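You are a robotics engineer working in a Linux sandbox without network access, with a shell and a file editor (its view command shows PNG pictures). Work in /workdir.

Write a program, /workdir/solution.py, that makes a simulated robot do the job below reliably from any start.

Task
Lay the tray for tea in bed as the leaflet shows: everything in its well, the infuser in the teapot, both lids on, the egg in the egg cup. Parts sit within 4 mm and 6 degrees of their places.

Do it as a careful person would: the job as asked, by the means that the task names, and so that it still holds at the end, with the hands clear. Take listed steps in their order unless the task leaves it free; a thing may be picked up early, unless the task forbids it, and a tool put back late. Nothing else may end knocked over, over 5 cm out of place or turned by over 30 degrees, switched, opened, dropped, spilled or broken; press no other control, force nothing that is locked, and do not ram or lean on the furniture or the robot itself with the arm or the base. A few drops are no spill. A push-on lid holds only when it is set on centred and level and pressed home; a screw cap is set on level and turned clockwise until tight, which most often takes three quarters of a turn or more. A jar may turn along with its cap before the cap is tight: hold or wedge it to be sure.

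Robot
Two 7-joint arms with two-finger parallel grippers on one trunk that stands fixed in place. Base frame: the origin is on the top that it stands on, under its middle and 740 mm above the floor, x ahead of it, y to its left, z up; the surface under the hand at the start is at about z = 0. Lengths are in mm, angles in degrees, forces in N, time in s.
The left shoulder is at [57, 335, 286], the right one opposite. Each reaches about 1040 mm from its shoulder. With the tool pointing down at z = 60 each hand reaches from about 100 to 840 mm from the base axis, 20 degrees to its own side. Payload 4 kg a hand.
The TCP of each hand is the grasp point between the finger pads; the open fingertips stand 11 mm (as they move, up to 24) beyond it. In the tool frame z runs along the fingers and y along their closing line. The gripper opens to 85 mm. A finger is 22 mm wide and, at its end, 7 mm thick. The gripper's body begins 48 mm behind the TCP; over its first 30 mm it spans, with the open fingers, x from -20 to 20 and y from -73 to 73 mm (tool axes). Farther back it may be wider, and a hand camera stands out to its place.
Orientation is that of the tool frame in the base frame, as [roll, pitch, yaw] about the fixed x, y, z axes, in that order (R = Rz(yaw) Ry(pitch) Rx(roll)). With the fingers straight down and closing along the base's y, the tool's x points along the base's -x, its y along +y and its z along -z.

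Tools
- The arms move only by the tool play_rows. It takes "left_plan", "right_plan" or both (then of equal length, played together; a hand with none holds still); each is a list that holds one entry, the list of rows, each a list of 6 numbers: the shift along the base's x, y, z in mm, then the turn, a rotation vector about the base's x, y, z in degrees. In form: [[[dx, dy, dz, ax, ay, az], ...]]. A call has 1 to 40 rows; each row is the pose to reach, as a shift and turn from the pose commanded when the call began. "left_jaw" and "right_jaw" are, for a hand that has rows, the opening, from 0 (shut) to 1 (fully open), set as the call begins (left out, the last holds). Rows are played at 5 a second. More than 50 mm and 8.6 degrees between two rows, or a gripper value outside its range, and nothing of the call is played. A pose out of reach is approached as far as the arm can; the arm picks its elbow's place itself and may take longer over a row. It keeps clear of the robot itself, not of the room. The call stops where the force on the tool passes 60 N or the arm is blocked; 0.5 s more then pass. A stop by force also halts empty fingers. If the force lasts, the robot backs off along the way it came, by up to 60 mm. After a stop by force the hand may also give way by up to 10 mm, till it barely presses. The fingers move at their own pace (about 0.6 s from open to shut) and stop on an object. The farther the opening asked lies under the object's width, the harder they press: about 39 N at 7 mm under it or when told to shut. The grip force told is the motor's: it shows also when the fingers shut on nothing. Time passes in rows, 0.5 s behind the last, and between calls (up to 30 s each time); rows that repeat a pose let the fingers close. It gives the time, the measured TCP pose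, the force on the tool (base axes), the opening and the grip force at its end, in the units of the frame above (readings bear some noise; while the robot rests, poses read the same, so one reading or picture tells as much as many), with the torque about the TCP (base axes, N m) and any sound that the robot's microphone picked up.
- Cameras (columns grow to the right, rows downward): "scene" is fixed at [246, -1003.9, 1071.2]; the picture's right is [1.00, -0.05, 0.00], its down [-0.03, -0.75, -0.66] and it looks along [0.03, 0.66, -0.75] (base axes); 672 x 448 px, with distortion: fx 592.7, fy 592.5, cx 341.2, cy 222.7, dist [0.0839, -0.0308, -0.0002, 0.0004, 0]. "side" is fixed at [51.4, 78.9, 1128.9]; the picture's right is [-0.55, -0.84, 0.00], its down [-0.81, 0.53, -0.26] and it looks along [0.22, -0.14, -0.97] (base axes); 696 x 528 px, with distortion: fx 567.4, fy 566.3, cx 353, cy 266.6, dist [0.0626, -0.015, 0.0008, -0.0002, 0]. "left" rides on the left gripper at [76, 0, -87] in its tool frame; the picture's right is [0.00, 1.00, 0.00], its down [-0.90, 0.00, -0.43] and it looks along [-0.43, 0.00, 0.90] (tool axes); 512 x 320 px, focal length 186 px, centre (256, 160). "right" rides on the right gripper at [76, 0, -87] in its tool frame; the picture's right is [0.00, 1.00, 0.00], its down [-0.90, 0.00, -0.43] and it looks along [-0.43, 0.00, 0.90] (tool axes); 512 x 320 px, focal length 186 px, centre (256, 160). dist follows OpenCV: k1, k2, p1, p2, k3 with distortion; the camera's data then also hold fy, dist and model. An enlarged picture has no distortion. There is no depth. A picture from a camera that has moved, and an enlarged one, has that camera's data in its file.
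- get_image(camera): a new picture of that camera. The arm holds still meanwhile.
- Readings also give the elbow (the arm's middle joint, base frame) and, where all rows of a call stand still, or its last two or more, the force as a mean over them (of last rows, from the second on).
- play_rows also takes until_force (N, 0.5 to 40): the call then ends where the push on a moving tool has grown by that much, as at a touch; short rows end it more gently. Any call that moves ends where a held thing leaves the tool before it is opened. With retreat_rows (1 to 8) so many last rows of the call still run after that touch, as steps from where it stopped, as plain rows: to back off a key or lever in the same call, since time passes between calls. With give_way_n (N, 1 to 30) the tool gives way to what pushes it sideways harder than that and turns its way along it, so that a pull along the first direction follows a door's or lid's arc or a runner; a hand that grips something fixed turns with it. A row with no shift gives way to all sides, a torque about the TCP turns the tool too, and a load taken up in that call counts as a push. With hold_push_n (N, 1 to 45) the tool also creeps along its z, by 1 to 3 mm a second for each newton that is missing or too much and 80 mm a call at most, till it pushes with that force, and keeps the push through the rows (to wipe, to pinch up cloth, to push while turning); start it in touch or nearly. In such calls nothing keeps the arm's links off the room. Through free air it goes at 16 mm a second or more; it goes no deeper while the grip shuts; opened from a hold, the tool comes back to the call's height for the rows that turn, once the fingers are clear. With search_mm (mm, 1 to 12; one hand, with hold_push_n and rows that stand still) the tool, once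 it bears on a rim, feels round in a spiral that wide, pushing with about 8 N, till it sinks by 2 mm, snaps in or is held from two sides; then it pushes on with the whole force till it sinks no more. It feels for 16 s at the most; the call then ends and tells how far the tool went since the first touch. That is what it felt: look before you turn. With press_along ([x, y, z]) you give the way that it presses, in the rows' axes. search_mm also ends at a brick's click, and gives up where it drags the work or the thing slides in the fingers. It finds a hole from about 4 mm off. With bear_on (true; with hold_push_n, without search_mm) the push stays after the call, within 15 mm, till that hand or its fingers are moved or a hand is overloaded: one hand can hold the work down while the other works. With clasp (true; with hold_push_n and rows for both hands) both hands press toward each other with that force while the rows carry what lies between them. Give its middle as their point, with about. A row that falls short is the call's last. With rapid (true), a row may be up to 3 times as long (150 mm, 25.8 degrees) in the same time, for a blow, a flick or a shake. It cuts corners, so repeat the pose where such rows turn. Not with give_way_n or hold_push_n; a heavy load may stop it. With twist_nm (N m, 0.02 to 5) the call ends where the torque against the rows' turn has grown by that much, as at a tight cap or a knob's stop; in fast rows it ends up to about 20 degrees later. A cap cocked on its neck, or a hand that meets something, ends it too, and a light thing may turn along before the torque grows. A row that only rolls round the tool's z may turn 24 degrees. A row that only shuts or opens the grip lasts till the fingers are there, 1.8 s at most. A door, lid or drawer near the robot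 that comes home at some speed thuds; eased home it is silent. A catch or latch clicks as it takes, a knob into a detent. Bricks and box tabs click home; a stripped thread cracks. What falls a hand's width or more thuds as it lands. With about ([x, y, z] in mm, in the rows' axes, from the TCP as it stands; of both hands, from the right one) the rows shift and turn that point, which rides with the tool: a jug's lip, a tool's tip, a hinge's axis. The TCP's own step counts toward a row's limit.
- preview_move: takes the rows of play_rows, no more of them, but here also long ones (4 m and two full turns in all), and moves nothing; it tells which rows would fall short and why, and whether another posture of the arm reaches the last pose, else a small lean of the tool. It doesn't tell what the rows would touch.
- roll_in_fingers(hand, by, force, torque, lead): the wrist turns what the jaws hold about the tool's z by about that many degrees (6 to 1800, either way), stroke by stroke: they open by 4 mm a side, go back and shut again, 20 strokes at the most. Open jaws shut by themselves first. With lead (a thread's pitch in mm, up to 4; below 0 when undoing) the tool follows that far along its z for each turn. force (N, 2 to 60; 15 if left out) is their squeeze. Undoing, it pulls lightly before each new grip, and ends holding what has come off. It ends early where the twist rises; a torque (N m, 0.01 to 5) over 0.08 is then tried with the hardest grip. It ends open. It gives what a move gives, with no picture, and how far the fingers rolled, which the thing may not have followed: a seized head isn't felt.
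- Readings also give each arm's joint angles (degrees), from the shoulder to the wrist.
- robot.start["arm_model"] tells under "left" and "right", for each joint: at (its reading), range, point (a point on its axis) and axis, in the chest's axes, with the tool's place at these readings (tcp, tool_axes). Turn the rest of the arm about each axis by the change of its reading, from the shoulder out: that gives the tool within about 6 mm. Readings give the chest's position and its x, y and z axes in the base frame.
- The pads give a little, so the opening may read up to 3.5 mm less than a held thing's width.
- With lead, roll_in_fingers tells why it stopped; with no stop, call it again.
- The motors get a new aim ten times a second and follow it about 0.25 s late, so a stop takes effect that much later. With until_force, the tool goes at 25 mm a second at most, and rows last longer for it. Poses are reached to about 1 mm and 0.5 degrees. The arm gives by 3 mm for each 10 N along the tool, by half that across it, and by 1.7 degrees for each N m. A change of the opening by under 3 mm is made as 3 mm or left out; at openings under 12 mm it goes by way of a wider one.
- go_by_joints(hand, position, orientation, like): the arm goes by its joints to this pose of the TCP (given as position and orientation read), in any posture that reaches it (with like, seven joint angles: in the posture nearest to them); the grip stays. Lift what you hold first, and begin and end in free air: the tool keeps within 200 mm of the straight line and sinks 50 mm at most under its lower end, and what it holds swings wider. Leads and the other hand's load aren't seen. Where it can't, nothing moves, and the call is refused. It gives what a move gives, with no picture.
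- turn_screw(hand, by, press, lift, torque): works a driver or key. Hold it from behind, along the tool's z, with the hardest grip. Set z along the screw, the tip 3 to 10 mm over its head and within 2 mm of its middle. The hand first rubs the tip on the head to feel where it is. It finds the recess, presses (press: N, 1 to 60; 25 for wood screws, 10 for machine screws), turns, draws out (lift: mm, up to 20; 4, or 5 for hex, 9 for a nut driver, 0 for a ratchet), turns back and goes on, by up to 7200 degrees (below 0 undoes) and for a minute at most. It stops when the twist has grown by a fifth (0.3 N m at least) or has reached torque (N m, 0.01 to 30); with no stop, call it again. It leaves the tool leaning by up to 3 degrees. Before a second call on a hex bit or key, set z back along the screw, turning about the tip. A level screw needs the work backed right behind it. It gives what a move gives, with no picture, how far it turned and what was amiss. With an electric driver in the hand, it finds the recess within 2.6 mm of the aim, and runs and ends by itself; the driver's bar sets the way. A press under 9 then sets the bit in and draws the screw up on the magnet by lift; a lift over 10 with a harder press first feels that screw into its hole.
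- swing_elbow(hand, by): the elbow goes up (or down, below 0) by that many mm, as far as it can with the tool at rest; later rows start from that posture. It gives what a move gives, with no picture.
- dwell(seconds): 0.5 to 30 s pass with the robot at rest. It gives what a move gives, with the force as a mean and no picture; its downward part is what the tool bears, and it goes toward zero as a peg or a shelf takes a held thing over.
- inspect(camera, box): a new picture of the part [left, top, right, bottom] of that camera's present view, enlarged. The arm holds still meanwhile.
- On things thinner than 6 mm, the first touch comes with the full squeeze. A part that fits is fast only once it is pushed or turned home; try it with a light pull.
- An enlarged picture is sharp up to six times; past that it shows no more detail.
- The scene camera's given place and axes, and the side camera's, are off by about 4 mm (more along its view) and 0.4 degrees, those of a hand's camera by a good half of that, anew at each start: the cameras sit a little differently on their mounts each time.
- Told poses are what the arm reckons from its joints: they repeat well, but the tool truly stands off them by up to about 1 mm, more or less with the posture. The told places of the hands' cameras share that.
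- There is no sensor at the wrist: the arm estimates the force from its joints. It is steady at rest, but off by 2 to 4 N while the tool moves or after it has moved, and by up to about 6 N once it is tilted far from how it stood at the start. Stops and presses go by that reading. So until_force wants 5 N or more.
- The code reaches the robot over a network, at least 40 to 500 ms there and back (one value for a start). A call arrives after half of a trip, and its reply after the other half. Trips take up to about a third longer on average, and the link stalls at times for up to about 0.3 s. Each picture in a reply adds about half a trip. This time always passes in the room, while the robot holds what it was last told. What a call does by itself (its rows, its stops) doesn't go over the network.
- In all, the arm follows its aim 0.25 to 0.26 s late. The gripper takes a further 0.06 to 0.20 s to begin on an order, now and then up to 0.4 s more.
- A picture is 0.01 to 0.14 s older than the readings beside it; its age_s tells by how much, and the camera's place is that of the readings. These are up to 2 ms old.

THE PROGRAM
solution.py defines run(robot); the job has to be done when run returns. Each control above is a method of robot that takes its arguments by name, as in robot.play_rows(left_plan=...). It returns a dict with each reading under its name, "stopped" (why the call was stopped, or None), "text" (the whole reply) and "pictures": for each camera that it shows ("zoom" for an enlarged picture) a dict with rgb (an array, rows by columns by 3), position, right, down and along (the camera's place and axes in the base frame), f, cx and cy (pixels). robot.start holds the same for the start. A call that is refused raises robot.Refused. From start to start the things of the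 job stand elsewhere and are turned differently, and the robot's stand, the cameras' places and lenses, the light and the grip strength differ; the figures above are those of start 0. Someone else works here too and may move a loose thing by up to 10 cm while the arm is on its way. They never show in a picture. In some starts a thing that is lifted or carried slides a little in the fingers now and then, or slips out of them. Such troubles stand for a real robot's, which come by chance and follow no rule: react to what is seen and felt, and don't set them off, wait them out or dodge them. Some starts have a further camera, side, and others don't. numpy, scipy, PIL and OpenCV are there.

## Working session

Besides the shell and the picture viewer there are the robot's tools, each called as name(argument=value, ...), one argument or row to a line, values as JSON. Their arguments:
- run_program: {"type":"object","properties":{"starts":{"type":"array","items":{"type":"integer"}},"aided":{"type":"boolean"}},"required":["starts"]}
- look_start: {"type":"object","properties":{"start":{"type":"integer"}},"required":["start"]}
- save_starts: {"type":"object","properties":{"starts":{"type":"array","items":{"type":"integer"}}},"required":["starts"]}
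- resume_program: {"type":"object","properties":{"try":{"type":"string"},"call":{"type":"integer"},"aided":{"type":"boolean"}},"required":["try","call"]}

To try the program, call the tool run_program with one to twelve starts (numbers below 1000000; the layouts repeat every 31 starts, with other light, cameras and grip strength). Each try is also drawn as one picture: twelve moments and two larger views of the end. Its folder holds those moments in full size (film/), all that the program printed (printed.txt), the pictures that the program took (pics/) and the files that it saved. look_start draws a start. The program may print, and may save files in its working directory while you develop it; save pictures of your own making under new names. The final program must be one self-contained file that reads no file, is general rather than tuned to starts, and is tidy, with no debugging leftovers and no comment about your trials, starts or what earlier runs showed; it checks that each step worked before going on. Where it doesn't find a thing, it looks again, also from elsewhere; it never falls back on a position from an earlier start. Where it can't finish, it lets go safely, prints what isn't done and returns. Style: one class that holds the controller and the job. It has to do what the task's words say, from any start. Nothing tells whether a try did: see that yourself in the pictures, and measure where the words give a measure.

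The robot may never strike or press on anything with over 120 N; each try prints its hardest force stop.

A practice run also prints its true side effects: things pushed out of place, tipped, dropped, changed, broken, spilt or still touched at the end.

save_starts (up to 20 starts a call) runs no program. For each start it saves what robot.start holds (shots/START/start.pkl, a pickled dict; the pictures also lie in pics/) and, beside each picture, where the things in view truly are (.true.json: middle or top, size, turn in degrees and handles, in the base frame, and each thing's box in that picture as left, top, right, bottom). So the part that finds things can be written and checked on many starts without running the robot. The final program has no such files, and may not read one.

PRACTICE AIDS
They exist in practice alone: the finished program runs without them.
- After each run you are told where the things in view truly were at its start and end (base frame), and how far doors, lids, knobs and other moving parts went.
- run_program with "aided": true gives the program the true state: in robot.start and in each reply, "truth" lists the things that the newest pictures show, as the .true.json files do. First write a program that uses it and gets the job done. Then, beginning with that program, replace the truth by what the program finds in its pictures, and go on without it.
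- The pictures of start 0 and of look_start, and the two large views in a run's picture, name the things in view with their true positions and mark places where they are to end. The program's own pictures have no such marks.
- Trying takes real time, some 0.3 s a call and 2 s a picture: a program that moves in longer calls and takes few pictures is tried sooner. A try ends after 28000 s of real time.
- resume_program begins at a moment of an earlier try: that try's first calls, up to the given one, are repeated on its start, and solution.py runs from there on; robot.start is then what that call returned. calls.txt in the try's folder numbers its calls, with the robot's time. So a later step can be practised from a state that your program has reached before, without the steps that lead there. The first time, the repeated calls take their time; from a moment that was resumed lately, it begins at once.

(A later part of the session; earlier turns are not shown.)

```bash
cd /workdir; cat src/f_*.py; cat build.sh dev/harness.py dev/lib.py dev/mock.py dev/brief.sh dev/t_plan.py dev/why.py dev/show.py
```

```text
# ----------------------------------------------------------------- finding

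WHOLE_TOP = (-100, -800, 780, 680)
LOOSE, SNUG = (5, 5, 4, 10, 10, 6), (1.5, 1.5, 1, 1, 1, 2)
SEEN = 0.33


def chroma(view, colours):
    """Log red/green, log blue/green and log green, against the tray's in the same camera."""
    return np.log(colours + 4) @ np.float32([[1, 0, 0], [-1, -1, 1], [0, 1, 0]]) - np.float32(view.balance)


def likeness(chromas, colour):
    return np.exp(-0.25 * np.sum(((chromas - colour[0]) / colour[1]) ** 2, axis=-1))


def top_view(views, z, area, cell, others, measure):
    """The mean over the views of a measure, on the level plane at a height.

    Rows run along x and columns along y, over an area (x0, y0, x1, y1). Views
    from straight above count most; where none sees the plane, the mean is 0.
    """
    axes = [np.arange(area[axis], area[axis + 2], cell) for axis in (0, 1)]
    grid = np.stack(np.meshgrid(*axes, [z], indexing="ij"), axis=-1)[:, :, 0].astype(float)
    total, weights = 0, np.full(grid.shape[:2] + (1,), 0.02, np.float32)
    for view in views:
        coarse = cv2.resize(grid, None, fx=cell / 12, fy=cell / 12)
        points = coarse.reshape(-1, 3)
        weight = unit(view.camera[:3, 3] - points)[:, 2] ** 6 * unhidden(view, points, others)
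        weight = cv2.erode(np.float32(weight).reshape(coarse.shape[:2]), np.ones((3, 3)))
        weight = cv2.resize(weight, grid.shape[1::-1])[..., None]
        to_picture = np.array([[view.f, 0, view.centre[0]], [0, view.f, view.centre[1]], [0, 0, 1]]) \
            @ view.camera[:3, :3].T @ np.c_[Y * cell, X * cell, grid[0, 0] - view.camera[:3, 3]]
        picture = cv2.warpPerspective(view.image, to_picture, grid.shape[1::-1], borderMode=cv2.BORDER_REPLICATE,
                                      flags=cv2.INTER_LINEAR | cv2.WARP_INVERSE_MAP)
        total, weights = total + weight * measure(view, picture), weights + weight
    return np.float32(total / weights), grid


def edge_field(picture):
    """Edge strength times the cosine and sine of twice the edge's angle."""
    picture = cv2.GaussianBlur(picture, (0, 0), 0.6)
    along_x, along_y = (cv2.Sobel(picture, -1, *order) / 4 for order in ((0, 1), (1, 0)))
    field = np.stack([np.sum(along_x ** 2 - along_y ** 2, axis=2), np.sum(2 * along_x * along_y, axis=2)], axis=2)
    size = np.sqrt(norm(field))
    return field / (size * (size + 0.08 * (norm(picture) + 25)) + 1e-6)[..., None]


def ring_response(field, radius, cell):
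    """How well a circle about each cell lies on edges."""
    span = np.arange(-int(radius / cell) - 3, int(radius / cell) + 4) * cell
    x, y = np.meshgrid(span, span, indexing="ij")
    ring = np.exp(-0.5 * ((np.hypot(x, y) - radius) / 1.8) ** 2)
    angle = 2 * np.arctan2(y, x)
    return sum(cv2.filter2D(field[..., index], -1, np.float32(ring * wave(angle) / ring.sum()))
               for index, wave in enumerate((np.cos, np.sin)))


def find_tray(views):
    """The pose at which the tray's six wells lie best on round edges."""
    field, grid = top_view(views, DECK, WHOLE_TOP, 2, [], lambda view, picture: edge_field(picture))
    rings = [ring_response(field, radius, 2) for _, _, radius in WELLS.values()]
    best = []
    for yaw in np.arange(-180, 180, 2):
        shifts = np.int32(np.round(np.array(list(WELLS.values())) * (1, 1, 0) @ turn(UP * yaw).T / 2))
        score = sum(np.roll(ring, -shift[:2], axis=(0, 1)) for ring, shift in zip(rings, shifts))
        best.append((score.max(), yaw, grid.reshape(-1, 3)[score.argmax()]))
    _, yaw, place = max(best, key=lambda entry: entry[0])
    return fit(SHAPES["tray"], standing(place * (1, 1, 0), yaw), views, [], 8, (4, 4, .5, .1, .1, 2))


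def mount_errors(tray, views):
    """The errors of the hand cameras' mounts and of the tray's pose, from how the views disagree."""
    about, sights = to_base(tray, SHAPES["tray"].middle), []
    for view in views:
        seen = fit(SHAPES["tray"], tray, [view], [], 9, (8, 8, 12, 1.5, 1.5, 1.5))
        if seen.count > 250 and seen.score > 0.45:
            rotation = view.camera[:3, :3]
            lever = np.radians(np.cross(rotation.T, about - view.camera[:3, 3]).T)
            effect = np.block([[rotation, lever], [np.zeros((3, 3)), rotation]])
            noise = np.linalg.inv(seen.weight + 1e-3 * np.eye(6)) + (effect * np.repeat([.1, .002], 3)) @ effect.T
            model = np.hstack([np.eye(6)] + [-effect * (view.hand == hand) for hand in HANDS])
            sights.append((model, np.linalg.inv(noise), step_between(tray, seen.pose, about), view.hand))
    prior = np.diag(np.r_[20, 20, .3, .05, .05, 5, np.tile([2, 2, 4, .25, .25, .25], 2)] ** -2.0)
    expected = np.r_[step_between(tray, standing(tray[:3, 3] * (1, 1, 0), azimuth(tray[:, 0])), about), np.zeros(12)]
    trust = np.ones(len(sights))
    for _ in range(5):
        errors = np.linalg.solve(prior + sum(t * m.T @ w @ m for t, (m, w, _, _) in zip(trust, sights)),
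                                 prior @ expected + sum(t * m.T @ w @ s for t, (m, w, s, _) in zip(trust, sights)))
        trust = np.array([1 / (1 + (s - m @ errors) @ w @ (s - m @ errors) / 20) for m, w, s, _ in sights])
    return Record(tray=nudged(tray, errors[:6], about), hands=[hand for *_, hand in sights],
                  mounts={hand: frame(step[:3], turn(step[3:])) for hand, step in zip(HANDS, errors[6:].reshape(2, 6))})


def deck_chroma(tray, views):
    """The chroma that these views give the tray's bamboo."""
    points = np.array(list(product(range(-160, 161, 10), range(-100, 101, 10), [DECK])))
    points = to_base(tray, points[core_distance(SHAPES["tray"], points) < 0.5])
    colours = [sample(view.image, project(view, points)[0])[unhidden(view, points, [])] for view in views]
    return chroma(Record(balance=0), np.median(np.vstack(colours), axis=0))


def best_rectangle(inside, grid, size, yaws):
    """Where a rectangle is best filled by high values and bordered by low ones."""
    cell = grid[1, 0, 0] - grid[0, 0, 0]
    span = np.arange(-int(norm(size) / 2 / cell) - 5, int(norm(size) / 2 / cell) + 6) * cell
    offsets = np.stack(np.meshgrid(span, span, [0], indexing="ij"), axis=-1)[:, :, 0]
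    best = []
    for yaw in yaws:
        beyond = np.max(np.abs(offsets @ turn(UP * yaw))[..., :2] - size / 2, axis=-1)
        kernel = np.clip(-beyond / cell, -1, 1) * (np.abs(beyond) < 25)
        score = cv2.filter2D(inside, -1, np.float32(kernel), borderType=cv2.BORDER_CONSTANT)
        best.append((score.max(), yaw, grid.reshape(-1, 3)[score.argmax()]))
    _, yaw, place = max(best, key=lambda entry: entry[0])
    return standing(place, yaw)


def find_table_and_leaflet(tray, views):
    """The middle of the table's top, and the leaflet that faces the robot from behind the tray."""
    bare, grid = top_view(views, 0, WHOLE_TOP, 4, [], lambda view, picture: np.where(
        likeness(chroma(view, picture), TABLE_COLOUR) > 0.3, 1, -1)[..., None])
    table = best_rectangle(bare[..., 0], grid, TABLE_SIZE, [0])[:2, 3]
    beyond_tray = (grid[..., 0] > tray[0, 3] + 110) & np.all(np.abs(grid[..., :2] - table) < TABLE_SIZE / 2, axis=-1)
    guess = best_rectangle(-bare[..., 0] * beyond_tray, grid, np.array([420, 193]), range(-120, -59, 3))
    return table, fit(SHAPES["leaflet"], guess, views, [], 20, (10, 10, .5, .1, .1, 3))


def colour_match(name, pose, views, others):
    """How well the pictures show a part's colour within its outline, from 0 to 1."""
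    matches = [np.zeros(1)]
    for view in views:
        points = outline(SHAPES[name], to_own(pose, view.camera[:3, 3]), "body")[:, :3]
        points = to_base(pose, points + 0.2 * (points.mean(axis=0) - points))
        colours = sample(view.image, project(view, points)[0])[unhidden(view, points, others)]
        matches.append(likeness(chroma(view, colours), LOOKS[name].colour))
    return np.concatenate(matches).mean()


def turned_to_fit(name, pose, views, others):
    """The pose, turned about the part's axis till its handle or posts lie on edges."""
    def backing(yaw):
        edges = gather(SHAPES[name], pose @ standing((0, 0, 0), yaw), views, others, 6, "tubes")
        return 0 if edges is None else nearest_edges(edges, np.zeros(6), 1.3)[0].sum() / (len(edges.place) + 20)
    return pose @ standing((0, 0, 0), max(range(-LOOKS[name].period // 2, LOOKS[name].period // 2, 4), key=backing))


def measure(name, guess, views, others, reach=10, spread=LOOSE):
    """Fits a part near a guess; its merit tells how well both outline and colour agree."""
    solid = SHAPES[name]
    seen = fit(solid, guess, views, others, reach, spread, "body")
    seen.colour = colour_match(name, seen.pose, views, others)
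    seen.merit = seen.score * min(1, 0.2 + 1.6 * seen.colour)
    return seen


def strokes(strip):
    """What stands out of an unrolled strip at the size of a pen stroke."""
    return cv2.GaussianBlur(strip, (0, 0), 1.0) - cv2.GaussianBlur(strip, (0, 0), 3.5)


@lru_cache(maxsize=None)
def lettering():
    """The word on the sugar pot's wall, unrolled in half degrees and half millimetres."""
    strip = np.zeros((31, 720), np.float32)
    for letter, first, last in zip("SUGAR", (453, 482, 518, 555, 592), (479, 515, 553, 591, 629)):
        glyph = cv2.putText(np.zeros((120, 120), np.uint8), letter, (10, 100), cv2.FONT_HERSHEY_TRIPLEX, 3, 1, 6)
        x, y, width, height = cv2.boundingRect(glyph)
        strip[6:24, first:last] = cv2.resize(np.float32(glyph[y:y + height, x:x + width]), (last - first, 18),
                                             interpolation=cv2.INTER_AREA)
    return strokes(strip)


def read_label(pose, view, others):
    """The sugar pot's pose, turned so that its word lies where a view shows it; and how well it does."""
    outward, word = heading(np.arange(0, 360, 0.5)), lettering()
    points = to_base(pose, 29.1 * outward + np.linspace(33, 18, 31)[:, None, None] * UP)
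    sight = unit(to_own(pose, view.camera[:3, 3]) - 29 * outward - 25 * UP)
    shown = (np.sum(sight * outward, axis=1) > 0.2) & unhidden(view, points[15], others)
    ink = -strokes(np.log(sample(view.image, project(view, points)[0]).sum(axis=2) + 12)) * shown
    shifts = (np.arange(720) + np.arange(720)[:, None]) % 720
    power = np.sum(word ** 2, axis=0)
    match = (word.T @ ink)[np.arange(720), shifts].sum(axis=1) / np.sqrt(
        (shown[shifts] @ power + 0.1 * power.sum()) * (np.sum(ink ** 2, axis=0)[shifts] @ (power > 1e-4) + 0.2))
    return pose @ standing((0, 0, 0), match.argmax() / 2), match.max()


def with_turn(name, pose, views, others):
    """The pose of a part whose body is found, with its turn measured; and whether the views show that."""
    solid = SHAPES[name]
    if name == "sugar pot":
        turned, match = max((read_label(pose, view, others) for view in views), key=lambda reading: reading[1])
        return (turned, True) if match > 0.42 else (pose, False)
    if name == "egg":
        if norm(views[0].camera[:3, 3] - views[-1].camera[:3, 3]) < 120:
            return pose, False
        flipped = nudged(pose, np.r_[0, 0, 0, 180 * pose[:3, 0]], middle_of(name, pose))
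        seen = max((fit(solid, guess, views, others, 6, (3, 3, 3, 12, 12, 12)) for guess in (pose, flipped)),
                   key=lambda each: each.score)
        return seen.pose, seen.score > 0.55
    if not len(solid.balls):
        return pose, True
    for searching in (False, True):
        guess = turned_to_fit(name, pose, views, others) if searching else pose
        seen = fit(solid, guess, views, others, 6, (1, 1, 1, 2, 2, 5))
        edges = gather(solid, seen.pose, views, others, 3, "tubes")
        if edges and len(edges.place) > 15 and nearest_edges(edges, np.zeros(6), 0.5)[0].mean() > 0.4:
            return seen.pose, True
    return pose, False


def nearest_views(views, point, count=3):
    """The views that show a point most nearly from above."""
    showing = [view for view in views if in_picture(view, project(view, point)[0], 0)]
    return sorted(showing, key=lambda view: -unit(view.camera[:3, 3] - point)[2])[:count]


def sightings(name, views, area, others, lying):
    """The likeliest places of a standing or lying part within an area, each fitted."""
    height, radius = LOOKS[name].rim
    maps, grid = top_view(views, (radius if lying else height) + 4, area, 2, others, lambda view, picture: np.dstack(
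        [edge_field(picture), likeness(chroma(view, picture), LOOKS[name].colour)]))
    colour = cv2.blur(maps[..., 2], (int(0.7 * radius),) * 2)
    score = (ring_response(maps, radius, 2) + 0.1) * (0.1 + np.minimum(colour, 0.6))
    peaks = np.argwhere((score == maximum_filter(score, 15 if lying else 9)) & (score > 0.03))
    found = []
    for peak in sorted(map(tuple, peaks), key=lambda peak: -score[peak])[:3 if lying else 5]:
        near = nearest_views(views, grid[peak])
        if not lying:
            found.append(measure(name, frame(grid[peak] - UP * height), near, others))
        for side in range(0, 360, 45) if lying else ():
            guess = frame(grid[peak], turn(heading(side) * 90)) @ frame(-SHAPES[name].middle)
            found.append(measure(name, guess, near, others, 14, (7, 7, 4, 15, 15, 15)))
    return found


def overlap(name, pose, rival, rival_pose):
    """Whether two things would stand in each other."""
    if rival not in LOOKS:
        return distance(SHAPES[rival], rival_pose, np.r_[middle_of(name, pose), 0][None])[0] < 6
    return ({name, rival} != {"egg", "egg ring"} and norm((middle_of(name, pose) - middle_of(rival, rival_pose))[:2])
            < 0.7 * (LOOKS[name].rim[1] + LOOKS[rival].rim[1]))


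def find_parts(names, views, area, known, tipped=()):
    """The poses of those parts that the views show, apart from each other and from the known things.

    The egg, and the parts named as tipped, may also lie on their sides.
    """
    others = [(SHAPES[name], pose) for name, pose in known.items()]
    offers = [(seen, name) for name in names for lying in (False, True) if not lying or name in ("egg", *tipped)
              for seen in sightings(name, views, area, others, lying)]
    found = {}
    for seen, name in sorted(offers, key=lambda offer: -offer[0].merit):
        if seen.merit > SEEN and name not in found and not any(
                overlap(name, seen.pose, rival, pose) for rival, pose in {**known, **found}.items()):
            found[name] = seen.pose
    return found


#!/bin/sh
cd /workdir; cat src/[a-h]_*.py $1 > solution.py; python -c "import solution"


def run(robot):
    import sys,json,time,traceback,pickle; out=sys.stdout; sys.stdout=open("log.txt","w",buffering=1); np.set_printoptions(precision=1,suppress=True,linewidth=190)
    N={'teapot':'small green teapot','infuser':'steel infuser','teapot lid':'green teapot lid','sugar pot':'white sugar pot','milk jug':'white milk jug','sugar lid':'white sugar lid','timer':'red sand timer','egg cup':'blue egg cup','egg':'boiled egg','cup':'yellow cup','tray':'bamboo bed tray','leaflet':'tea tray leaflet'}
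    T={}; shots=[]; calls=[0]
    class Proxy:
        def __getattr__(s,k):
            f=getattr(robot,k)
            if k in('start','Refused'): return f
            def g(**a):
                r=f(**a); calls[0]+=1
                for t in r.get('truth') or []: T[t['name']]=t
                if r.get('stopped') or 'microphone' in r.get('text','') : print('      ! #%d'%calls[0],str(r.get('stopped'))[:110],[l[:150] for l in r['text'].split('\n') if 'microphone' in l or 'sound' in l])
                return r
            return g
    job=TeaTray(Proxy())
    def err(n):
        t=T.get(N.get(n))
        if not t or n not in job.things: return ''
        p=job.things[n]; c=to_base(p,np.array([0,{'milk jug':9,'cup':14.5}.get(n,0),t['size'][2]/2]))
        return 'ERR %s yaw %.1f ttilt %s'%(c-t['centre'],wrapped(azimuth(p[:,0])-t['yaw'],getattr(LOOKS.get(n),'period',360) or 1e-3),t.get('tilt',0))
    def wrap(k,after=None):
        f=getattr(job,k)
        def g(*a,**kw):
            if not after: print('%5.0f #%d p%d %s %s'%(job.readings['time'],calls[0],len(shots),k,' '.join(x for x in a if isinstance(x,str))))
            r=f(*a,**kw)
            if after: after(r,*a)
            return r
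        setattr(job,k,g)
    for k in('lay','search','study','pick','carry','put','release','put_back','recover','review'): wrap(k)
    wrap('picture',lambda v,*a:shots.append(dict(hand=v.hand,width=job.width(v.hand),things=dict(job.things),camera=v.camera,robot=v.robot,balance=v.balance.copy(),truth=dict(T))))
    last=[None]; m0=measure
    def m1(*a,**k): last[0]=m0(*a,**k); return last[0]
    globals()['measure']=m1
    def obs(r,n,*a):
        p=job.things[n]; s=last[0]; ok=n in PARTS and PARTS[n].host in job.things
        print('        p%d %s %s s%.2f c%.2f n%d tilt %.1f %s %s'%(len(shots)-1,n,'ok' if r else 'UNSEEN',s.score,s.colour,s.count,tilt(p),'off %s'%step_between(job.seat(n),p,middle_of(n,p))[[0,1,2,5]] if ok and norm((job.seat(n)-p)[:2,3])<25 else p[:3,3],err(n)),'?'*(n in job.unsure))
    wrap('observe',obs)
    wrap('spot',lambda r,names,*a:print('      spot',list(names)[:2],r,'lost',job.lost,[n for n in names if n not in job.things]))
    wrap('survey',lambda r:print(job.readings['time'],job.bounds,err('tray'),err('leaflet'),err('egg'),T.get('succulent',{}).get('centre'),[step_between(np.eye(4),m) for m in job.mounts.values()]))
    wrap('set_jaw',lambda r,h,w:w<40 and job.load is None and print('      jaw',h,w,job.readings[h+'_gripper_width'],job.readings[h+'_grasp_force'],'lean %.0f'%(180-tilt(job.tools[h]))))
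    try: job.work()
    except Exception: traceback.print_exc(file=sys.stdout); print('CRASH',file=out)
    print('end',job.readings['time'],'cpu %.0f'%time.process_time()); pickle.dump(shots,open('shots.pkl','wb'))
    print([n for n in PARTS if not job.in_place(n)],file=out)
import sys,glob,json,time,os
sys.path.insert(0,'/workdir/dev')
from common import load,truth,pic,sheet
for _f in sorted(glob.glob('/workdir/src/[a-g]_*.py')): exec(compile(open(_f).read(),_f,'exec'))
np.set_printoptions(precision=2,suppress=True,linewidth=170)
NAMES={'teapot':'small green teapot','infuser':'steel infuser','teapot lid':'green teapot lid','sugar pot':'white sugar pot','milk jug':'white milk jug','sugar lid':'white sugar lid','timer':'red sand timer','egg cup':'blue egg cup','egg':'boiled egg','cup':'yellow cup','tray':'bamboo bed tray','leaflet':'tea tray leaflet'}
OFF={'milk jug':9,'cup':14.5}
def true_pose(T,n):
    t=T[NAMES[n]]; return standing(t['centre'],t['yaw'])@frame((0,-OFF.get(n,0),-t['size'][2]/2))
def mkview(path,width=None,err=np.eye(4)):
    p=pic(path); R=np.stack([p['right'],p['down'],p['along']],1); u,_,v=np.linalg.svd(R); cam=frame(p['position'],u@v)
    tool=cam@inverse(HAND_CAMERA)
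    return Record(image=np.float32(p['rgb']),camera=cam@err,told=cam,f=p['f'],centre=np.array([p['cx'],p['cy']])-.5,robot=placed(tool,hand_balls(85. if width is None else width))+(0,0,0,1.5),tool=tool,path=path)
def overlay(view,items,others=(),k=2,crop=None,part='all',gain=1):
    im=cv2.resize(np.uint8(np.clip(view.image[:,:,::-1]*gain,0,255)),None,fx=k,fy=k,interpolation=cv2.INTER_CUBIC); allp=[]
    for i,(solid,pose) in enumerate(items):
        L=outline(solid,to_own(pose,view.camera[:3,3]),part); P=to_base(pose,L[:,:3]); P=P[unhidden(view,P,list(others)+items[:i]+items[i+1:])]
        for u in (project(view,P)[0]+.5)*k-.5: cv2.circle(im,tuple(np.int32(u*16)),int(9*k/2),(255,0,255),-1,cv2.LINE_AA,4); allp.append(u)
    if crop and allp:
        a=np.int32(np.maximum(np.min(allp,0)-crop,0)); b=np.int32(np.max(allp,0)+crop); im=im[a[1]:b[1],a[0]:b[0]]
    return im
def survey(run):
    d=json.load(open(run+'/shots.json')); fs=sorted(glob.glob(run+'/pics/*zoom.png')); V=[]
    for f,s in zip(fs,d['shots']):
        v=mkview(f[:-4]); v.hand=s['hand']; v.tool=np.array(s['tool']); V.append(v)
    return V,d['truth']
RUNS=sorted(glob.glob('/workdir/runs/009_*')+glob.glob('/workdir/runs/010_*'),key=lambda r:int(r.split('start')[1]))
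def adj(pose,about):
    "maps a step in pose's own axes (about its origin) to a base step about a point"
    R=pose[:3,:3]; d=about-pose[:3,3]; K=np.array([[0,d[2],-d[1]],[-d[2],0,d[0]],[d[1],-d[0],0]])
    return np.block([[R,K@R*np.pi/180],[np.zeros((3,3)),R]])
def own(step): return frame(step[:3],turn(step[3:]))
def orbit(run):
    d=json.load(open(run+'/shots.json')); fs=sorted(glob.glob(run+'/pics/*zoom.png')); V=[]; assert len(fs)==len(d['shots']),(len(fs),len(d['shots']))
    for f,s in zip(fs,d['shots']):
        v=mkview(f[:-4],s['width'],np.array(d['mounts'][s['hand']])); v.hand=s['hand']; v.tag=s['tag']; V.append(v)
    return V,{n:np.array(p) for n,p in d['things'].items()},d['truth']
"kinematic mock robot + truth based perception for planner tests"
import sys,pickle,json,time; sys.path.insert(0,'/workdir/dev')
from lib import *
for _f in sorted(glob.glob('/workdir/src/[h-z]_*.py')): exec(compile(open(_f).read(),_f,'exec'))
class Mock:
    class Refused(Exception): pass
    def __init__(s,k):
        s.start=load(k); s.start['pictures']={h:s.start['pictures'][h] for h in HANDS}; s.arms={h:arm_model(s.start,h) for h in HANDS}
        s.q={h:np.array(s.start[h+'_joint angles'],float) for h in HANDS}; s.w={h:85. for h in HANDS}; s.t=0; s.calls=0; s.pics=0; s.hold=None
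    def tool(s,h): return forward(s.arms[h],s.q[h])[2]
    def reply(s,stopped=None):
        s.calls+=1; r=dict(time=s.t,stopped=stopped,text='')
        for h in HANDS:
            T=s.tool(h); r.update({h+'_position':T[:3,3].tolist(),h+'_orientation':Rotation.from_matrix(T[:3,:3]).as_euler('xyz',degrees=True).tolist(),h+'_joint angles':s.q[h].tolist(),h+'_gripper_width':s.w[h],h+'_contact_force':[0,0,0],h+'_grasp_force':0})
        return r
    def play_rows(s,**k):
        for h in HANDS:
            if h+'_plan' in k:
                rows=np.array(k[h+'_plan'][0]); assert 1<=len(rows)<=40
                T=s.tool(h); P=[frame(T[:3,3]+r[:3],turn(r[3:])@T[:3,:3]) for r in rows]
                for a,b in zip([T]+P,P):
                    d=step_between(a,b); assert norm(d[:3])<=50 and norm(d[3:])<=8.6,d
                if h+'_jaw' in k: assert 0<=k[h+'_jaw']<=1; s.w[h]=k[h+'_jaw']*85
                keep=JOINT_MARGINS.copy(); JOINT_MARGINS[:]=0; tr=follow(s.arms[h],s.q[h],[q for a,b in zip([T]+P,P) for q in straight(a,b,20)]); JOINT_MARGINS[:]=keep; assert tr,'limit'
                s.q[h]=tr[-1]; s.t+=.2*len(rows)+.8
        return s.reply()
    def go_by_joints(s,hand,position,orientation,like):
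        s.t+=1.3+np.abs(np.array(like)-s.q[hand]).max()/19; s.q[hand]=np.array(like); return s.reply()
    def inspect(s,camera,box):
        C=s.tool(camera)@HAND_CAMERA; s.t+=.5; s.pics+=1
        return dict(pictures=dict(zoom=dict(rgb=np.zeros((4,4,3)),position=C[:3,3],right=C[:3,0],down=C[:3,1],along=C[:3,2],f=186,cx=2,cy=2)))
#!/bin/sh
# condensed log: setbacks, unseen, releases
awk '/ release/{r=1} /UNSEEN|^[a-zA-Z]|spot|search|study|review/{print substr($0,1,150); next} /! #/{if($0!~/changed by as much/)print substr($0,1,170); next} /^ +p[0-9]/{if(r)print substr($0,7,130); r=0}' $1/log.txt
exec(open('/workdir/dev/mock.py').read())
def world(k):
    T=truth(k); W={}
    for n in NAMES:
        if NAMES[n] not in T: continue
        W[n]=true_pose(T,n)
        if n=='egg' and k%31 in(4,6,11,13,16,20,23,25): t=T[NAMES[n]]; W[n]=frame(t['centre'],turn(heading(float(t['yaw']+float(os.environ.get('E',90))))*t['tilt']))@frame(-SHAPES[n].middle)
    c=T['bamboo bed tray']['centre']; s=T.get('succulent')
    return W,(np.array(s['centre'][:2])+(65,70) if s else np.array([735,585+round((c[1]+15)/50)*50]))
for k in map(int,sys.argv[1:]) if len(sys.argv)>1 else range(31):
    m=Mock(k); j=TeaTray(m); W,corner=world(k); j.clear_arms(); j.things.update(W); j.bounds=Record(far=corner[0],left=corner[1],right=corner[1]-1200)
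    j.fixtures=np.vstack([MAST,(corner[0]-65,corner[1]-70,55,75)]); out=[]; t0=time.time(); tm=0
    for n,spec in PARTS.items():
        if n not in W: out.append(n+' absent'); W[n]=j.things[n]=j.seat(n); continue
        for rep in range(3):
            t=time.time()
            for p in j.plans(n):
                m.w[p.hand]=spec.opening; j.note(m.reply())
                if j.travel(p.hand,hovering(j.things[n]@p.grip)): break
            else: out.append(n.upper()+' NO PLAN'+(' %s %s'%(j.tools[h][:3,3].round(),j.angles(h).round()) if os.environ.get('V') else '')); j.things[n]=j.seat(n); break
            tm=max(tm,time.time()-t); h=p.hand; tool=j.things[n]@p.grip; g1=j.hand_gaps([tool],spec.opening,[n])[0]; j.move(h,straight(j.tools[h],tool,15)); m.w[h]=spec.width; j.load=p; goal=j.goal(p)
            path=j.carry_path(p,j.angles(h),goal)
            if path is None: out.append(n.upper()+' NO CARRY'); j.load=None; j.things[n]=j.seat(n); j.withdraw(h); break
            j.move(h,path); top=j.things[n][2,3]; j.move(h,straight(j.tools[h],goal@p.grip,15)); j.load=None; j.things[n]=goal; g2=j.hand_gaps([j.tools[h]],spec.width+RELEASE,[n,*{spec.host}-{'tray'}])[0]; j.withdraw(h)
            lean=tilt(p.grip@np.diag([1,-1,-1,1])); out.append('%s%s%s'%(h[0],'/%d'%round(lean) if lean>1 else '','(%d,%d)'%(g1,g2) if min(g1,g2)<7 else '')+('^%d'%top if top>130 else '')+('' if j.in_place(n) else ' REGRIP '+n))
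            if j.in_place(n): break
    print(k,' '.join(out),'| t %.0f cpu %.0f max %.1f'%(m.t,time.time()-t0,tm),flush=True)
exec(open('/workdir/dev/t_plan.py').read().split('for k in map')[0])
k=int(sys.argv[1]); n=sys.argv[2]
m=Mock(k); j=TeaTray(m); W,corner=world(k); j.clear_arms(); j.things.update(W); j.bounds=Record(far=corner[0],left=corner[1],right=corner[1]-1200)
for q in PARTS:
    if q==n: break
    j.things[q]=j.seat(q)
print(corner,{q:p[:3,3].round().astype(int).tolist() for q,p in j.things.items() if q in(n,'tray','leaflet')})
spec=PARTS[n]; holds=grips(n,j.things[n]); a=j.end_costs(j.things[n],holds,spec.opening,[n]); b=j.end_costs(j.seat(n),holds,spec.width+RELEASE,[n,*{spec.host}-{'tray'}])
for nm,c in(('take',a),('leave',b)):
    for h in HANDS: print(nm,h,{l:[s for (hh,(s,ll,o)) in c if hh==h and ll==l] .__len__() for l in sorted({q[1] for q in holds})})
f=j.feasible; cnt=[0]
def feas(p):
    r=f(p); tool=j.things[n]@p.grip; q=posture(j.arms[p.hand],hovering(tool)); cnt[0]+=1
    if cnt[0]<9 or r:
        tr=None if q is None else follow(j.arms[p.hand],q,straight(hovering(tool),tool,15))
        print(p.hand,'side',round(azimuth(tool[:,0])),'lean',round(180-tilt(tool)),'yaw',p.yaw,r,None if q is None else q.round(),tr and round(j.track_gap(p.hand,tr,spec.opening,[n])),posture(j.arms[p.hand],j.goal(p)@p.grip).round())
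    return r
j.feasible=feas
for i,p in enumerate(j.plans(n)):
    print('travel',j.travel(p.hand,hovering(j.things[n]@p.grip)))
    if i>1: break
exec(open('/workdir/dev/lib.py').read())
V,th,T=orbit('runs/014_start24'); rows=[]
for n in sys.argv[2:]:
    vs=[v for v in V if v.tag==n]; oth=[(SHAPES[m],p) for m,p in th.items() if m!=n]
    g=th[n] if n=='egg ring' else standing(true_pose(T,n)[:3,3],azimuth(th[n][:,0]))
    s=fit(SHAPES[n],g,vs,oth,4,(2,2,1,.3,.3,3)); print(n,'%.2f'%s.score,step_between(g,s.pose),s.pose[:3,3])
    ims=[]
    for v in sorted(vs,key=lambda v:unit(v.camera[:3,3]-g[:3,3])[2])[:3]:
        im=overlay(v,[(SHAPES[n],s.pose)] if sys.argv[1]=='1' else [],oth,k=2,gain=1.25); c=(project(v,to_base(s.pose,SHAPES[n].middle))[0]*2).astype(int); x=np.clip(c[0]-320,0,384)
        ims.append(cv2.resize(im[:,x:x+640],(500,500),interpolation=cv2.INTER_AREA))
    while len(ims)<3: ims.append(ims[0]*0)
    rows.append(np.hstack(ims))
cv2.imwrite('out/o.png',np.vstack(rows))
```

```bash
cd /workdir; sed -n 1,345p src/h_*.py
```

```text
# ----------------------------------------------------------------- the job

TILE = (104, 0, 408, 190)
HOVER_HEIGHT, RELEASE, ATTEMPTS = 140, 12, 6
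PARKS = {"left": frame((260, 330, 400), tool_rotation(0)), "right": frame((240, -460, 400), tool_rotation(0))}
SURVEYS = [  # x, y, z, side, lean
    {"left": [(200, 330, 330, 0, -10), (350, 300, 330, 0, 0), (530, 300, 330, 0, 0), (500, 60, 330, 0, 0),
              (200, 60, 330, 0, -10), (330, -50, 260, 0, 0), (290, -50, 260, 180, 0)],
     "right": [(190, -460, 330, 0, -10), (350, -430, 330, 0, 0), (530, -430, 330, 0, 0), (530, -200, 330, 0, 0),
               (200, -170, 330, 0, -10), (330, -50, 260, 0, 0), (290, -50, 260, 180, 0)]},
    {"left": [(250, 400, 330, 45, -10), (480, 260, 330, -90, 10), (300, 230, 330, -90, 10), (400, 150, 330, 90, 10),
              (200, 130, 330, -45, -10)],
     "right": [(220, -560, 330, -45, -10), (480, -400, 330, 90, 10), (280, -400, 330, 90, 10),
               (400, -250, 330, -90, 10), (200, -190, 330, 45, -10)]}]


def hovering(tool):
    """The pose straight above a grasp in which the fingers clear all parts."""
    return at_height(tool, max(tool[2, 3] + 55, HOVER_HEIGHT))


def gates(arm, tool):
    """High poses to leave a tool pose by, or to come to it by."""
    inward = unit((arm.shoulder - tool[:3, 3]) * (1, 1, 0))
    higher = [shifted(at_height(tool, z), inward * pull) for z, pull in (
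        (210, 0), (215, 90), (220, -70), (290, 0), (295, 130), (370, 0)) if z > tool[2, 3] + 15]
    return [tool] * int(tool[2, 3] >= 195) + higher


class TeaTray:
    """Holds the controller, what is known of the room, and the job.

    A step that goes wrong raises RuntimeError, after which the part is looked
    for again and the step is tried anew.
    """

    def __init__(self, robot):
        self.robot = robot
        self.readings, self.tools, self.things = {}, {}, {}
        self.load = None
        self.note(robot.start)
        self.arms = {hand: arm_model(robot.start, hand) for hand in HANDS}
        self.mounts = {hand: np.eye(4) for hand in HANDS}
        self.balances = {hand: np.zeros(3) for hand in HANDS}
        self.resting = {hand: self.body(hand) for hand in HANDS}
        self.parked = set()
        _, y, _, radius = np.vstack(list(self.resting.values())).T
        self.bounds = Record(far=680, left=max(435, max(y + radius) + 10), right=min(-565, min(y - radius) - 10))
        self.fixtures = MAST
        self.lost, self.unsure = set(), set()

    # -- controller

    def note(self, reply):
        self.readings.update(reply)
        for hand in HANDS:
            if hand + "_position" in reply:
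                rotation = Rotation.from_euler("xyz", reply[hand + "_orientation"], degrees=True)
                self.tools[hand] = frame(reply[hand + "_position"], rotation.as_matrix())
        if self.load:
            self.things[self.load.name] = self.tools[self.load.hand] @ inverse(self.load.grip)
        return reply.get("stopped")

    def angles(self, hand):
        return np.array(self.readings[hand + "_joint angles"], float)

    def width(self, hand):
        return int(np.clip(round(self.readings[hand + "_gripper_width"]), 0, OPEN))

    def play(self, hand, path, **options):
        """Moves the tool through these poses; returns why it was stopped, if it was."""
        start = self.tools[hand]
        while path:
            rows = [step_between(start, pose) for pose in path[:40]]
            count = next((index + 1 for index, row in enumerate(rows) if norm(row[3:]) > 160), len(rows))
            plan = {hand + "_plan": [[row.tolist() for row in rows[:count]]]}
            if stopped := self.note(self.robot.play_rows(**plan, **options)):
                return stopped
            start, path = path[count - 1], path[count:]
        return None

    def move(self, hand, path):
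        """Moves the tool through poses in free air."""
        if stopped := self.play(hand, path):
            raise RuntimeError(f"the {hand} arm was stopped: {stopped}")
        if path and norm(path[-1][:3, 3] - self.tools[hand][:3, 3]) > 6:
            raise RuntimeError(f"the {hand} arm fell short")

    def set_jaw(self, hand, width):
        self.play(hand, [self.tools[hand]], **{hand + "_jaw": min(width / OPEN, 1.0)})

    def swing_to(self, hand, tool, angles):
        orientation = Rotation.from_matrix(tool[:3, :3]).as_euler("xyz", degrees=True)
        if stopped := self.note(self.robot.go_by_joints(
                hand=hand, position=tool[:3, 3].tolist(), orientation=orientation.tolist(), like=angles.tolist())):
            raise RuntimeError(f"the {hand} arm was stopped: {stopped}")

    def lens(self, hand, tool):
        """The whole view, without a picture, of a hand's camera at a tool pose."""
        shot = self.robot.start["pictures"][hand]
        return Record(camera=tool @ HAND_CAMERA @ self.mounts[hand], f=shot["f"],
                      centre=np.array([shot["cx"], shot["cy"]]))

    def view(self, hand, shot):
        axes = Rotation.from_matrix(np.transpose([shot["right"], shot["down"], shot["along"]])).as_matrix()
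        told = frame(shot["position"], axes)
        tool = told @ inverse(HAND_CAMERA)
        fingers = placed(tool, hand_balls(self.width(hand)))
        robot = np.vstack([fingers[fingers[:, 3] < 23] + (0, 0, 0, 1.2), self.arms[hand].pillar,
                           *arm_balls(self.arms[hand], self.angles(hand)), self.body(other(hand)), self.fixtures])
        return Record(hand=hand, tool=tool, image=np.float32(shot["rgb"]), told=told, camera=told @ self.mounts[hand],
                      f=shot["f"], centre=np.array([shot["cx"], shot["cy"]]) - 0.5,
                      robot=robot[norm(robot[:, :3] - told[:3, 3]) > robot[:, 3] + 10], balance=self.balances[hand])

    def picture(self, hand, point=None, radius=None):
        """A view of all that shows above the fingers, or enlarged round a point."""
        window = TILE
        if point is not None:
            lens = self.lens(hand, self.tools[hand])
            pixel, depth = project(lens, point)
            half = np.clip(1.1 * radius * lens.f / depth / lens.centre[1], 1 / 6, 1) * lens.centre
            pixel = np.clip(pixel, half, 2 * lens.centre - half)
            window = np.r_[pixel - half, pixel + half]
        reply = self.robot.inspect(camera=hand, box=[int(round(edge)) for edge in window])
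        view = self.view(hand, reply["pictures"]["zoom"])
        self.tools[hand] = view.tool
        self.note({})
        return view

    # -- keeping clear

    def body(self, hand):
        """Balls that cover a whole arm as it stands."""
        arm = self.arms[hand]
        return np.vstack([arm.pillar, *arm_balls(arm, self.angles(hand)),
                          placed(self.tools[hand], hand_balls(self.width(hand)))])

    def others(self, *names):
        return [(SHAPES[name], pose) for name, pose in self.things.items() if name not in names]

    def room_gap(self, balls, ignore=()):
        """How far each ball lies from the top, the walls, the shelf, the pillars and the things."""
        (x, y, z, radius), bounds = balls.T, self.bounds
        flat = np.min([z - 6, bounds.far - x, bounds.left - y, np.maximum(y - bounds.right, bounds.far - 400 - x)], axis=0)
        return np.min([flat - radius, gap(balls, self.fixtures)]
                      + [distance(solid, pose, balls) for solid, pose in self.others(*ignore)], axis=0)

    def hand_gaps(self, tools, width, ignore=()):
        """For each tool pose, how far the hand keeps from the room."""
        balls = np.vstack([placed(tool, hand_balls(width)) for tool in tools])
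        pillars = np.vstack([arm.pillar for arm in self.arms.values()])
        return np.minimum(self.room_gap(balls, ignore), gap(balls, pillars)).reshape(len(tools), -1).min(axis=1)

    def track_gap(self, hand, track, width, ignore=()):
        """How far an arm and its hand keep from everything along a track of joint angles."""
        arm, hands, links, nearest = self.arms[hand], [], [], np.inf
        for angles in track:
            upper, fore = arm_balls(arm, angles)
            hands.append(placed(forward(arm, angles)[2], hand_balls(width)))
            links += [upper[2:], fore]
            nearest = min(nearest, gap(hands[-1], np.vstack([arm.pillar, upper])).min())
        balls = np.vstack(hands + links)
        return min(nearest, self.room_gap(balls, ignore).min(), gap(balls, self.resting[other(hand)]).min())

    def load_gap(self, name, poses, ignore=()):
        """How far a part keeps from the room at these poses."""
        balls = np.vstack([placed(pose, SHAPES[name].skin) for pose in poses])
        pillars = np.vstack([arm.pillar for arm in self.arms.values()])
        return min(self.room_gap(balls, (name, *ignore)).min(), gap(balls, pillars).min())

    def clear_end(self, hand, angles, path, width, margin, ignore=()):
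        """The joint angles at the end of a path, if the arm can follow it and keep clear."""
        track = follow(self.arms[hand], angles, path)
        return track[-1] if track and self.track_gap(hand, track, width, ignore) > margin else None

    def clear_swing(self, hand, start, end, margin):
        """Whether the arm can go by its joints from one posture straight to another."""
        track = np.linspace(start, end, int(np.abs(end - start).max() / 6) + 2)
        line = np.array([forward(self.arms[hand], angles)[2][:3, 3] for angles in track])
        stray = norm(line[:, None] - np.linspace(line[0], line[-1], 30)).min(axis=1).max()
        return (stray < 180 and line[:, 2].min() > min(line[[0, -1], 2]) - 40
                and self.track_gap(hand, track, self.width(hand)) > margin)

    def travel(self, hand, target):
        """Takes the empty hand to a pose, elbow up; returns False if there is no clear way."""
        arm, width, tool, angles = self.arms[hand], self.width(hand), self.tools[hand], self.angles(hand)
        wanted = posture(arm, target)
        if wanted is None or self.track_gap(hand, [wanted], width) < 8:
            return False
        margin = min(12, self.track_gap(hand, [angles], width) - 1.5)
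        end = self.clear_end(hand, angles, straight(tool, target, 25), width, margin) if margin > 5 else None
        if end is not None and norm(forward(arm, end)[0][3] - forward(arm, wanted)[0][3]) < 45 \
                and np.abs(end - wanted).max() < 50:
            self.take_turn(hand)
            self.move(hand, straight(tool, target))
            return True
        exits = [(gate, end) for gate in gates(arm, tool)
                 if (end := self.clear_end(hand, angles, straight(tool, gate, 25), width, margin)) is not None]
        entries = [(gate, start) for gate in gates(arm, target) if (start := posture(arm, gate)) is not None
                   and self.clear_end(hand, start, straight(gate, target, 25), width, 7) is not None]
        parking = PARKS[hand], posture(arm, PARKS[hand])
        routes = sorted(product(exits, entries), key=lambda route: route[0][0][2, 3] + route[1][0][2, 3])
        for route in routes[:16] + [(leave, parking, enter) for leave, enter in routes[:16]]:
            if all(self.clear_swing(hand, start[1], end[1], margin) for start, end in zip(route, route[1:])):
                self.take_turn(hand)
                if route[0][0] is not tool:
                    self.move(hand, straight(tool, route[0][0]))
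                for stop, like in route[1:]:
                    self.swing_to(hand, stop, like)
                if route[-1][0] is not target:
                    self.move(hand, straight(self.tools[hand], target))
                return True
        return False

    def take_turn(self, hand):
        """Only one arm at a time is away from its parking place."""
        if hand in self.parked:
            self.park(other(hand))
            self.parked.remove(hand)

    def park(self, hand):
        if hand not in self.parked:
            if not self.travel(hand, PARKS[hand]):
                raise RuntimeError(f"the {hand} arm has no clear way back")
            self.resting[hand] = self.body(hand)
            self.parked.add(hand)

    def clear_arms(self):
        """Raises both hands, draws them away from the walls and parks them."""
        for hand in HANDS:
            arm, angles, tool = self.arms[hand], self.angles(hand), self.tools[hand]
            raised, untwist = at_height(tool, 340), turn(-0.3 * angles[6] * forward(arm, angles)[1][6])
            inward = frame((tool[0, 3], np.clip(tool[1, 3], -380, 230), 340), untwist @ tool[:3, :3])
            path = straight(tool, raised) + straight(raised, inward)
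            while path and not follow(arm, angles, path):
                path.pop()
            self.move(hand, path)
            self.resting[hand] = self.body(hand)
        for hand in HANDS:
            self.park(hand)

    # -- looking

    def look_from(self, point, sides, incline, reach, others):
        """Takes a camera to where it sees a point from one of these azimuths; returns its hand, or None."""
        options = []
        for side in sides:
            eye = point + reach * (heading(side) * np.sin(np.radians(incline)) + UP * np.cos(np.radians(incline)))
            if any(behind(solid, to_own(pose, point[None]), to_own(pose, eye), 8)[0] for solid, pose in others):
                continue
            for hand, twist, lean in product(HANDS, (0, -40, 40, -80, 80, -130, 130, 180), (0, -15, -30, -45, 20, 40, 60)):
                rotation = tool_rotation(side + twist, lean)
                tool = frame(eye - rotation @ HAND_CAMERA[:3, 3], rotation)
                column, row = project(self.lens(hand, tool), point)[0]
                if abs(column - 256) > 130 or not 55 < row < 150 or (angles := posture(self.arms[hand], tool)) is None:
                    continue
                effort = np.abs(angles - self.angles(hand))[[1, 3, 4, 5, 6]].max() + 50 * (hand in self.parked)
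                effort += 0.2 * norm(point - self.arms[hand].shoulder) + 0.3 * abs(angles[6]) + 0.2 * abs(column - 256)
                options.append((effort + 0.5 * abs(lean), hand, tool, angles, eye))
        for _, hand, tool, angles, eye in sorted(options, key=lambda option: option[0])[:60]:
            robot = np.vstack([self.arms[hand].pillar, *arm_balls(self.arms[hand], angles), self.resting[other(hand)], MAST])
            if not behind_balls(point[None], eye, robot + (0, 0, 0, 12))[0] and self.travel(hand, tool):
                return hand
        return None

    def survey_views(self, stations):
        views = []
        for hand in HANDS:
            for x, y, z, side, lean in stations[hand]:
                if self.travel(hand, frame((x, y, z), tool_rotation(side, lean))):
                    views.append(self.picture(hand))
        return views

    def survey(self):
        """Finds the tray, calibrates both hand cameras on it, and finds all else."""
        first_views = [self.view(hand, self.robot.start["pictures"][hand]) for hand in HANDS]
        self.clear_arms()
        views = []
        for stations in SURVEYS:
            views += self.survey_views(stations)
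            tray = find_tray(views)
            if tray.score > 0.2:
                break
        else:
            raise RuntimeError("the tray wasn't found")
        errors = mount_errors(tray.pose, views)
        self.things["tray"], self.mounts = errors.tray, errors.mounts
        for view in views + first_views:
            view.camera = view.told @ self.mounts[view.hand]
        for hand in HANDS:
            self.balances[hand][:] = deck_chroma(errors.tray, [view for view in views if view.hand == hand])
        table, leaflet = find_table_and_leaflet(errors.tray, views + first_views)
        (far, left), right = table + TABLE_SIZE / 2, table[1] - TABLE_SIZE[1] / 2
        self.bounds = Record(far=far, left=left, right=right)
        self.fixtures = np.vstack([MAST, (far - 65, left - 70, 55, 75)])
        for view in views:
            view.robot = np.vstack([view.robot, self.fixtures[-1]])
        self.things["leaflet"] = leaflet.pose
        self.spot(LOOKS, views)

    def spot(self, names, views, around=None, tipped=()):
        """Searches the views for these parts, all over the table or round a point; tells if all are there."""
        area = self.bounds.far - TABLE_SIZE[0], self.bounds.right, self.bounds.far, self.bounds.left
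        if around is not None:
            area = np.r_[np.maximum(area[:2], around[:2] - 190), np.minimum(area[2:], around[:2] + 190)]
        known = {name: pose for name, pose in self.things.items() if name not in names and name not in self.lost}
        found = find_parts(names, views, area, known, tipped)
        self.things.update(found)
        self.lost -= set(found)
        self.unsure |= set(found)
        for name, pose in found.items():
            if name != "egg":
                self.observe(name, nearest_views(views, middle_of(name, pose)), 5)
        return len(found) == len(names)

    def search(self, name):
        """Looks for a part that isn't where it was: round its last place, then all over."""
        if name in self.things:
            last, views = middle_of(name, self.things[name]) * (1, 1, 0), []
            for first in (180, 0, 90):
                if hand := self.look_from(last, first + np.array([0, -35, 35, -70, 70]), 20, 400, []):
                    views.append(self.picture(hand))
            if self.spot([name], views, last) or self.spot([name], views, last, [name]):
                return
        views = []
        for stations in SURVEYS[::-1]:
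            views += self.survey_views(stations)
            if self.spot([name], views) or self.spot([name], views, tipped=[name]):
                return
        raise RuntimeError("it wasn't found")

    def observe(self, name, views, reach=10, spread=LOOSE):
        """Measures a part anew near its last pose; returns whether the views show it there."""
        others = self.others(name)
        seen = measure(name, self.things[name], views, others, reach, spread)
        if seen.merit < SEEN:
            return False
        self.things[name], sure = with_turn(name, seen.pose, views, others)
        if sure:
            self.unsure.discard(name)
        if self.load and self.load.name == name:
            self.load.grip = inverse(self.things[name]) @ self.tools[self.load.hand]
        return True

    def close_up(self, hand, name):
```

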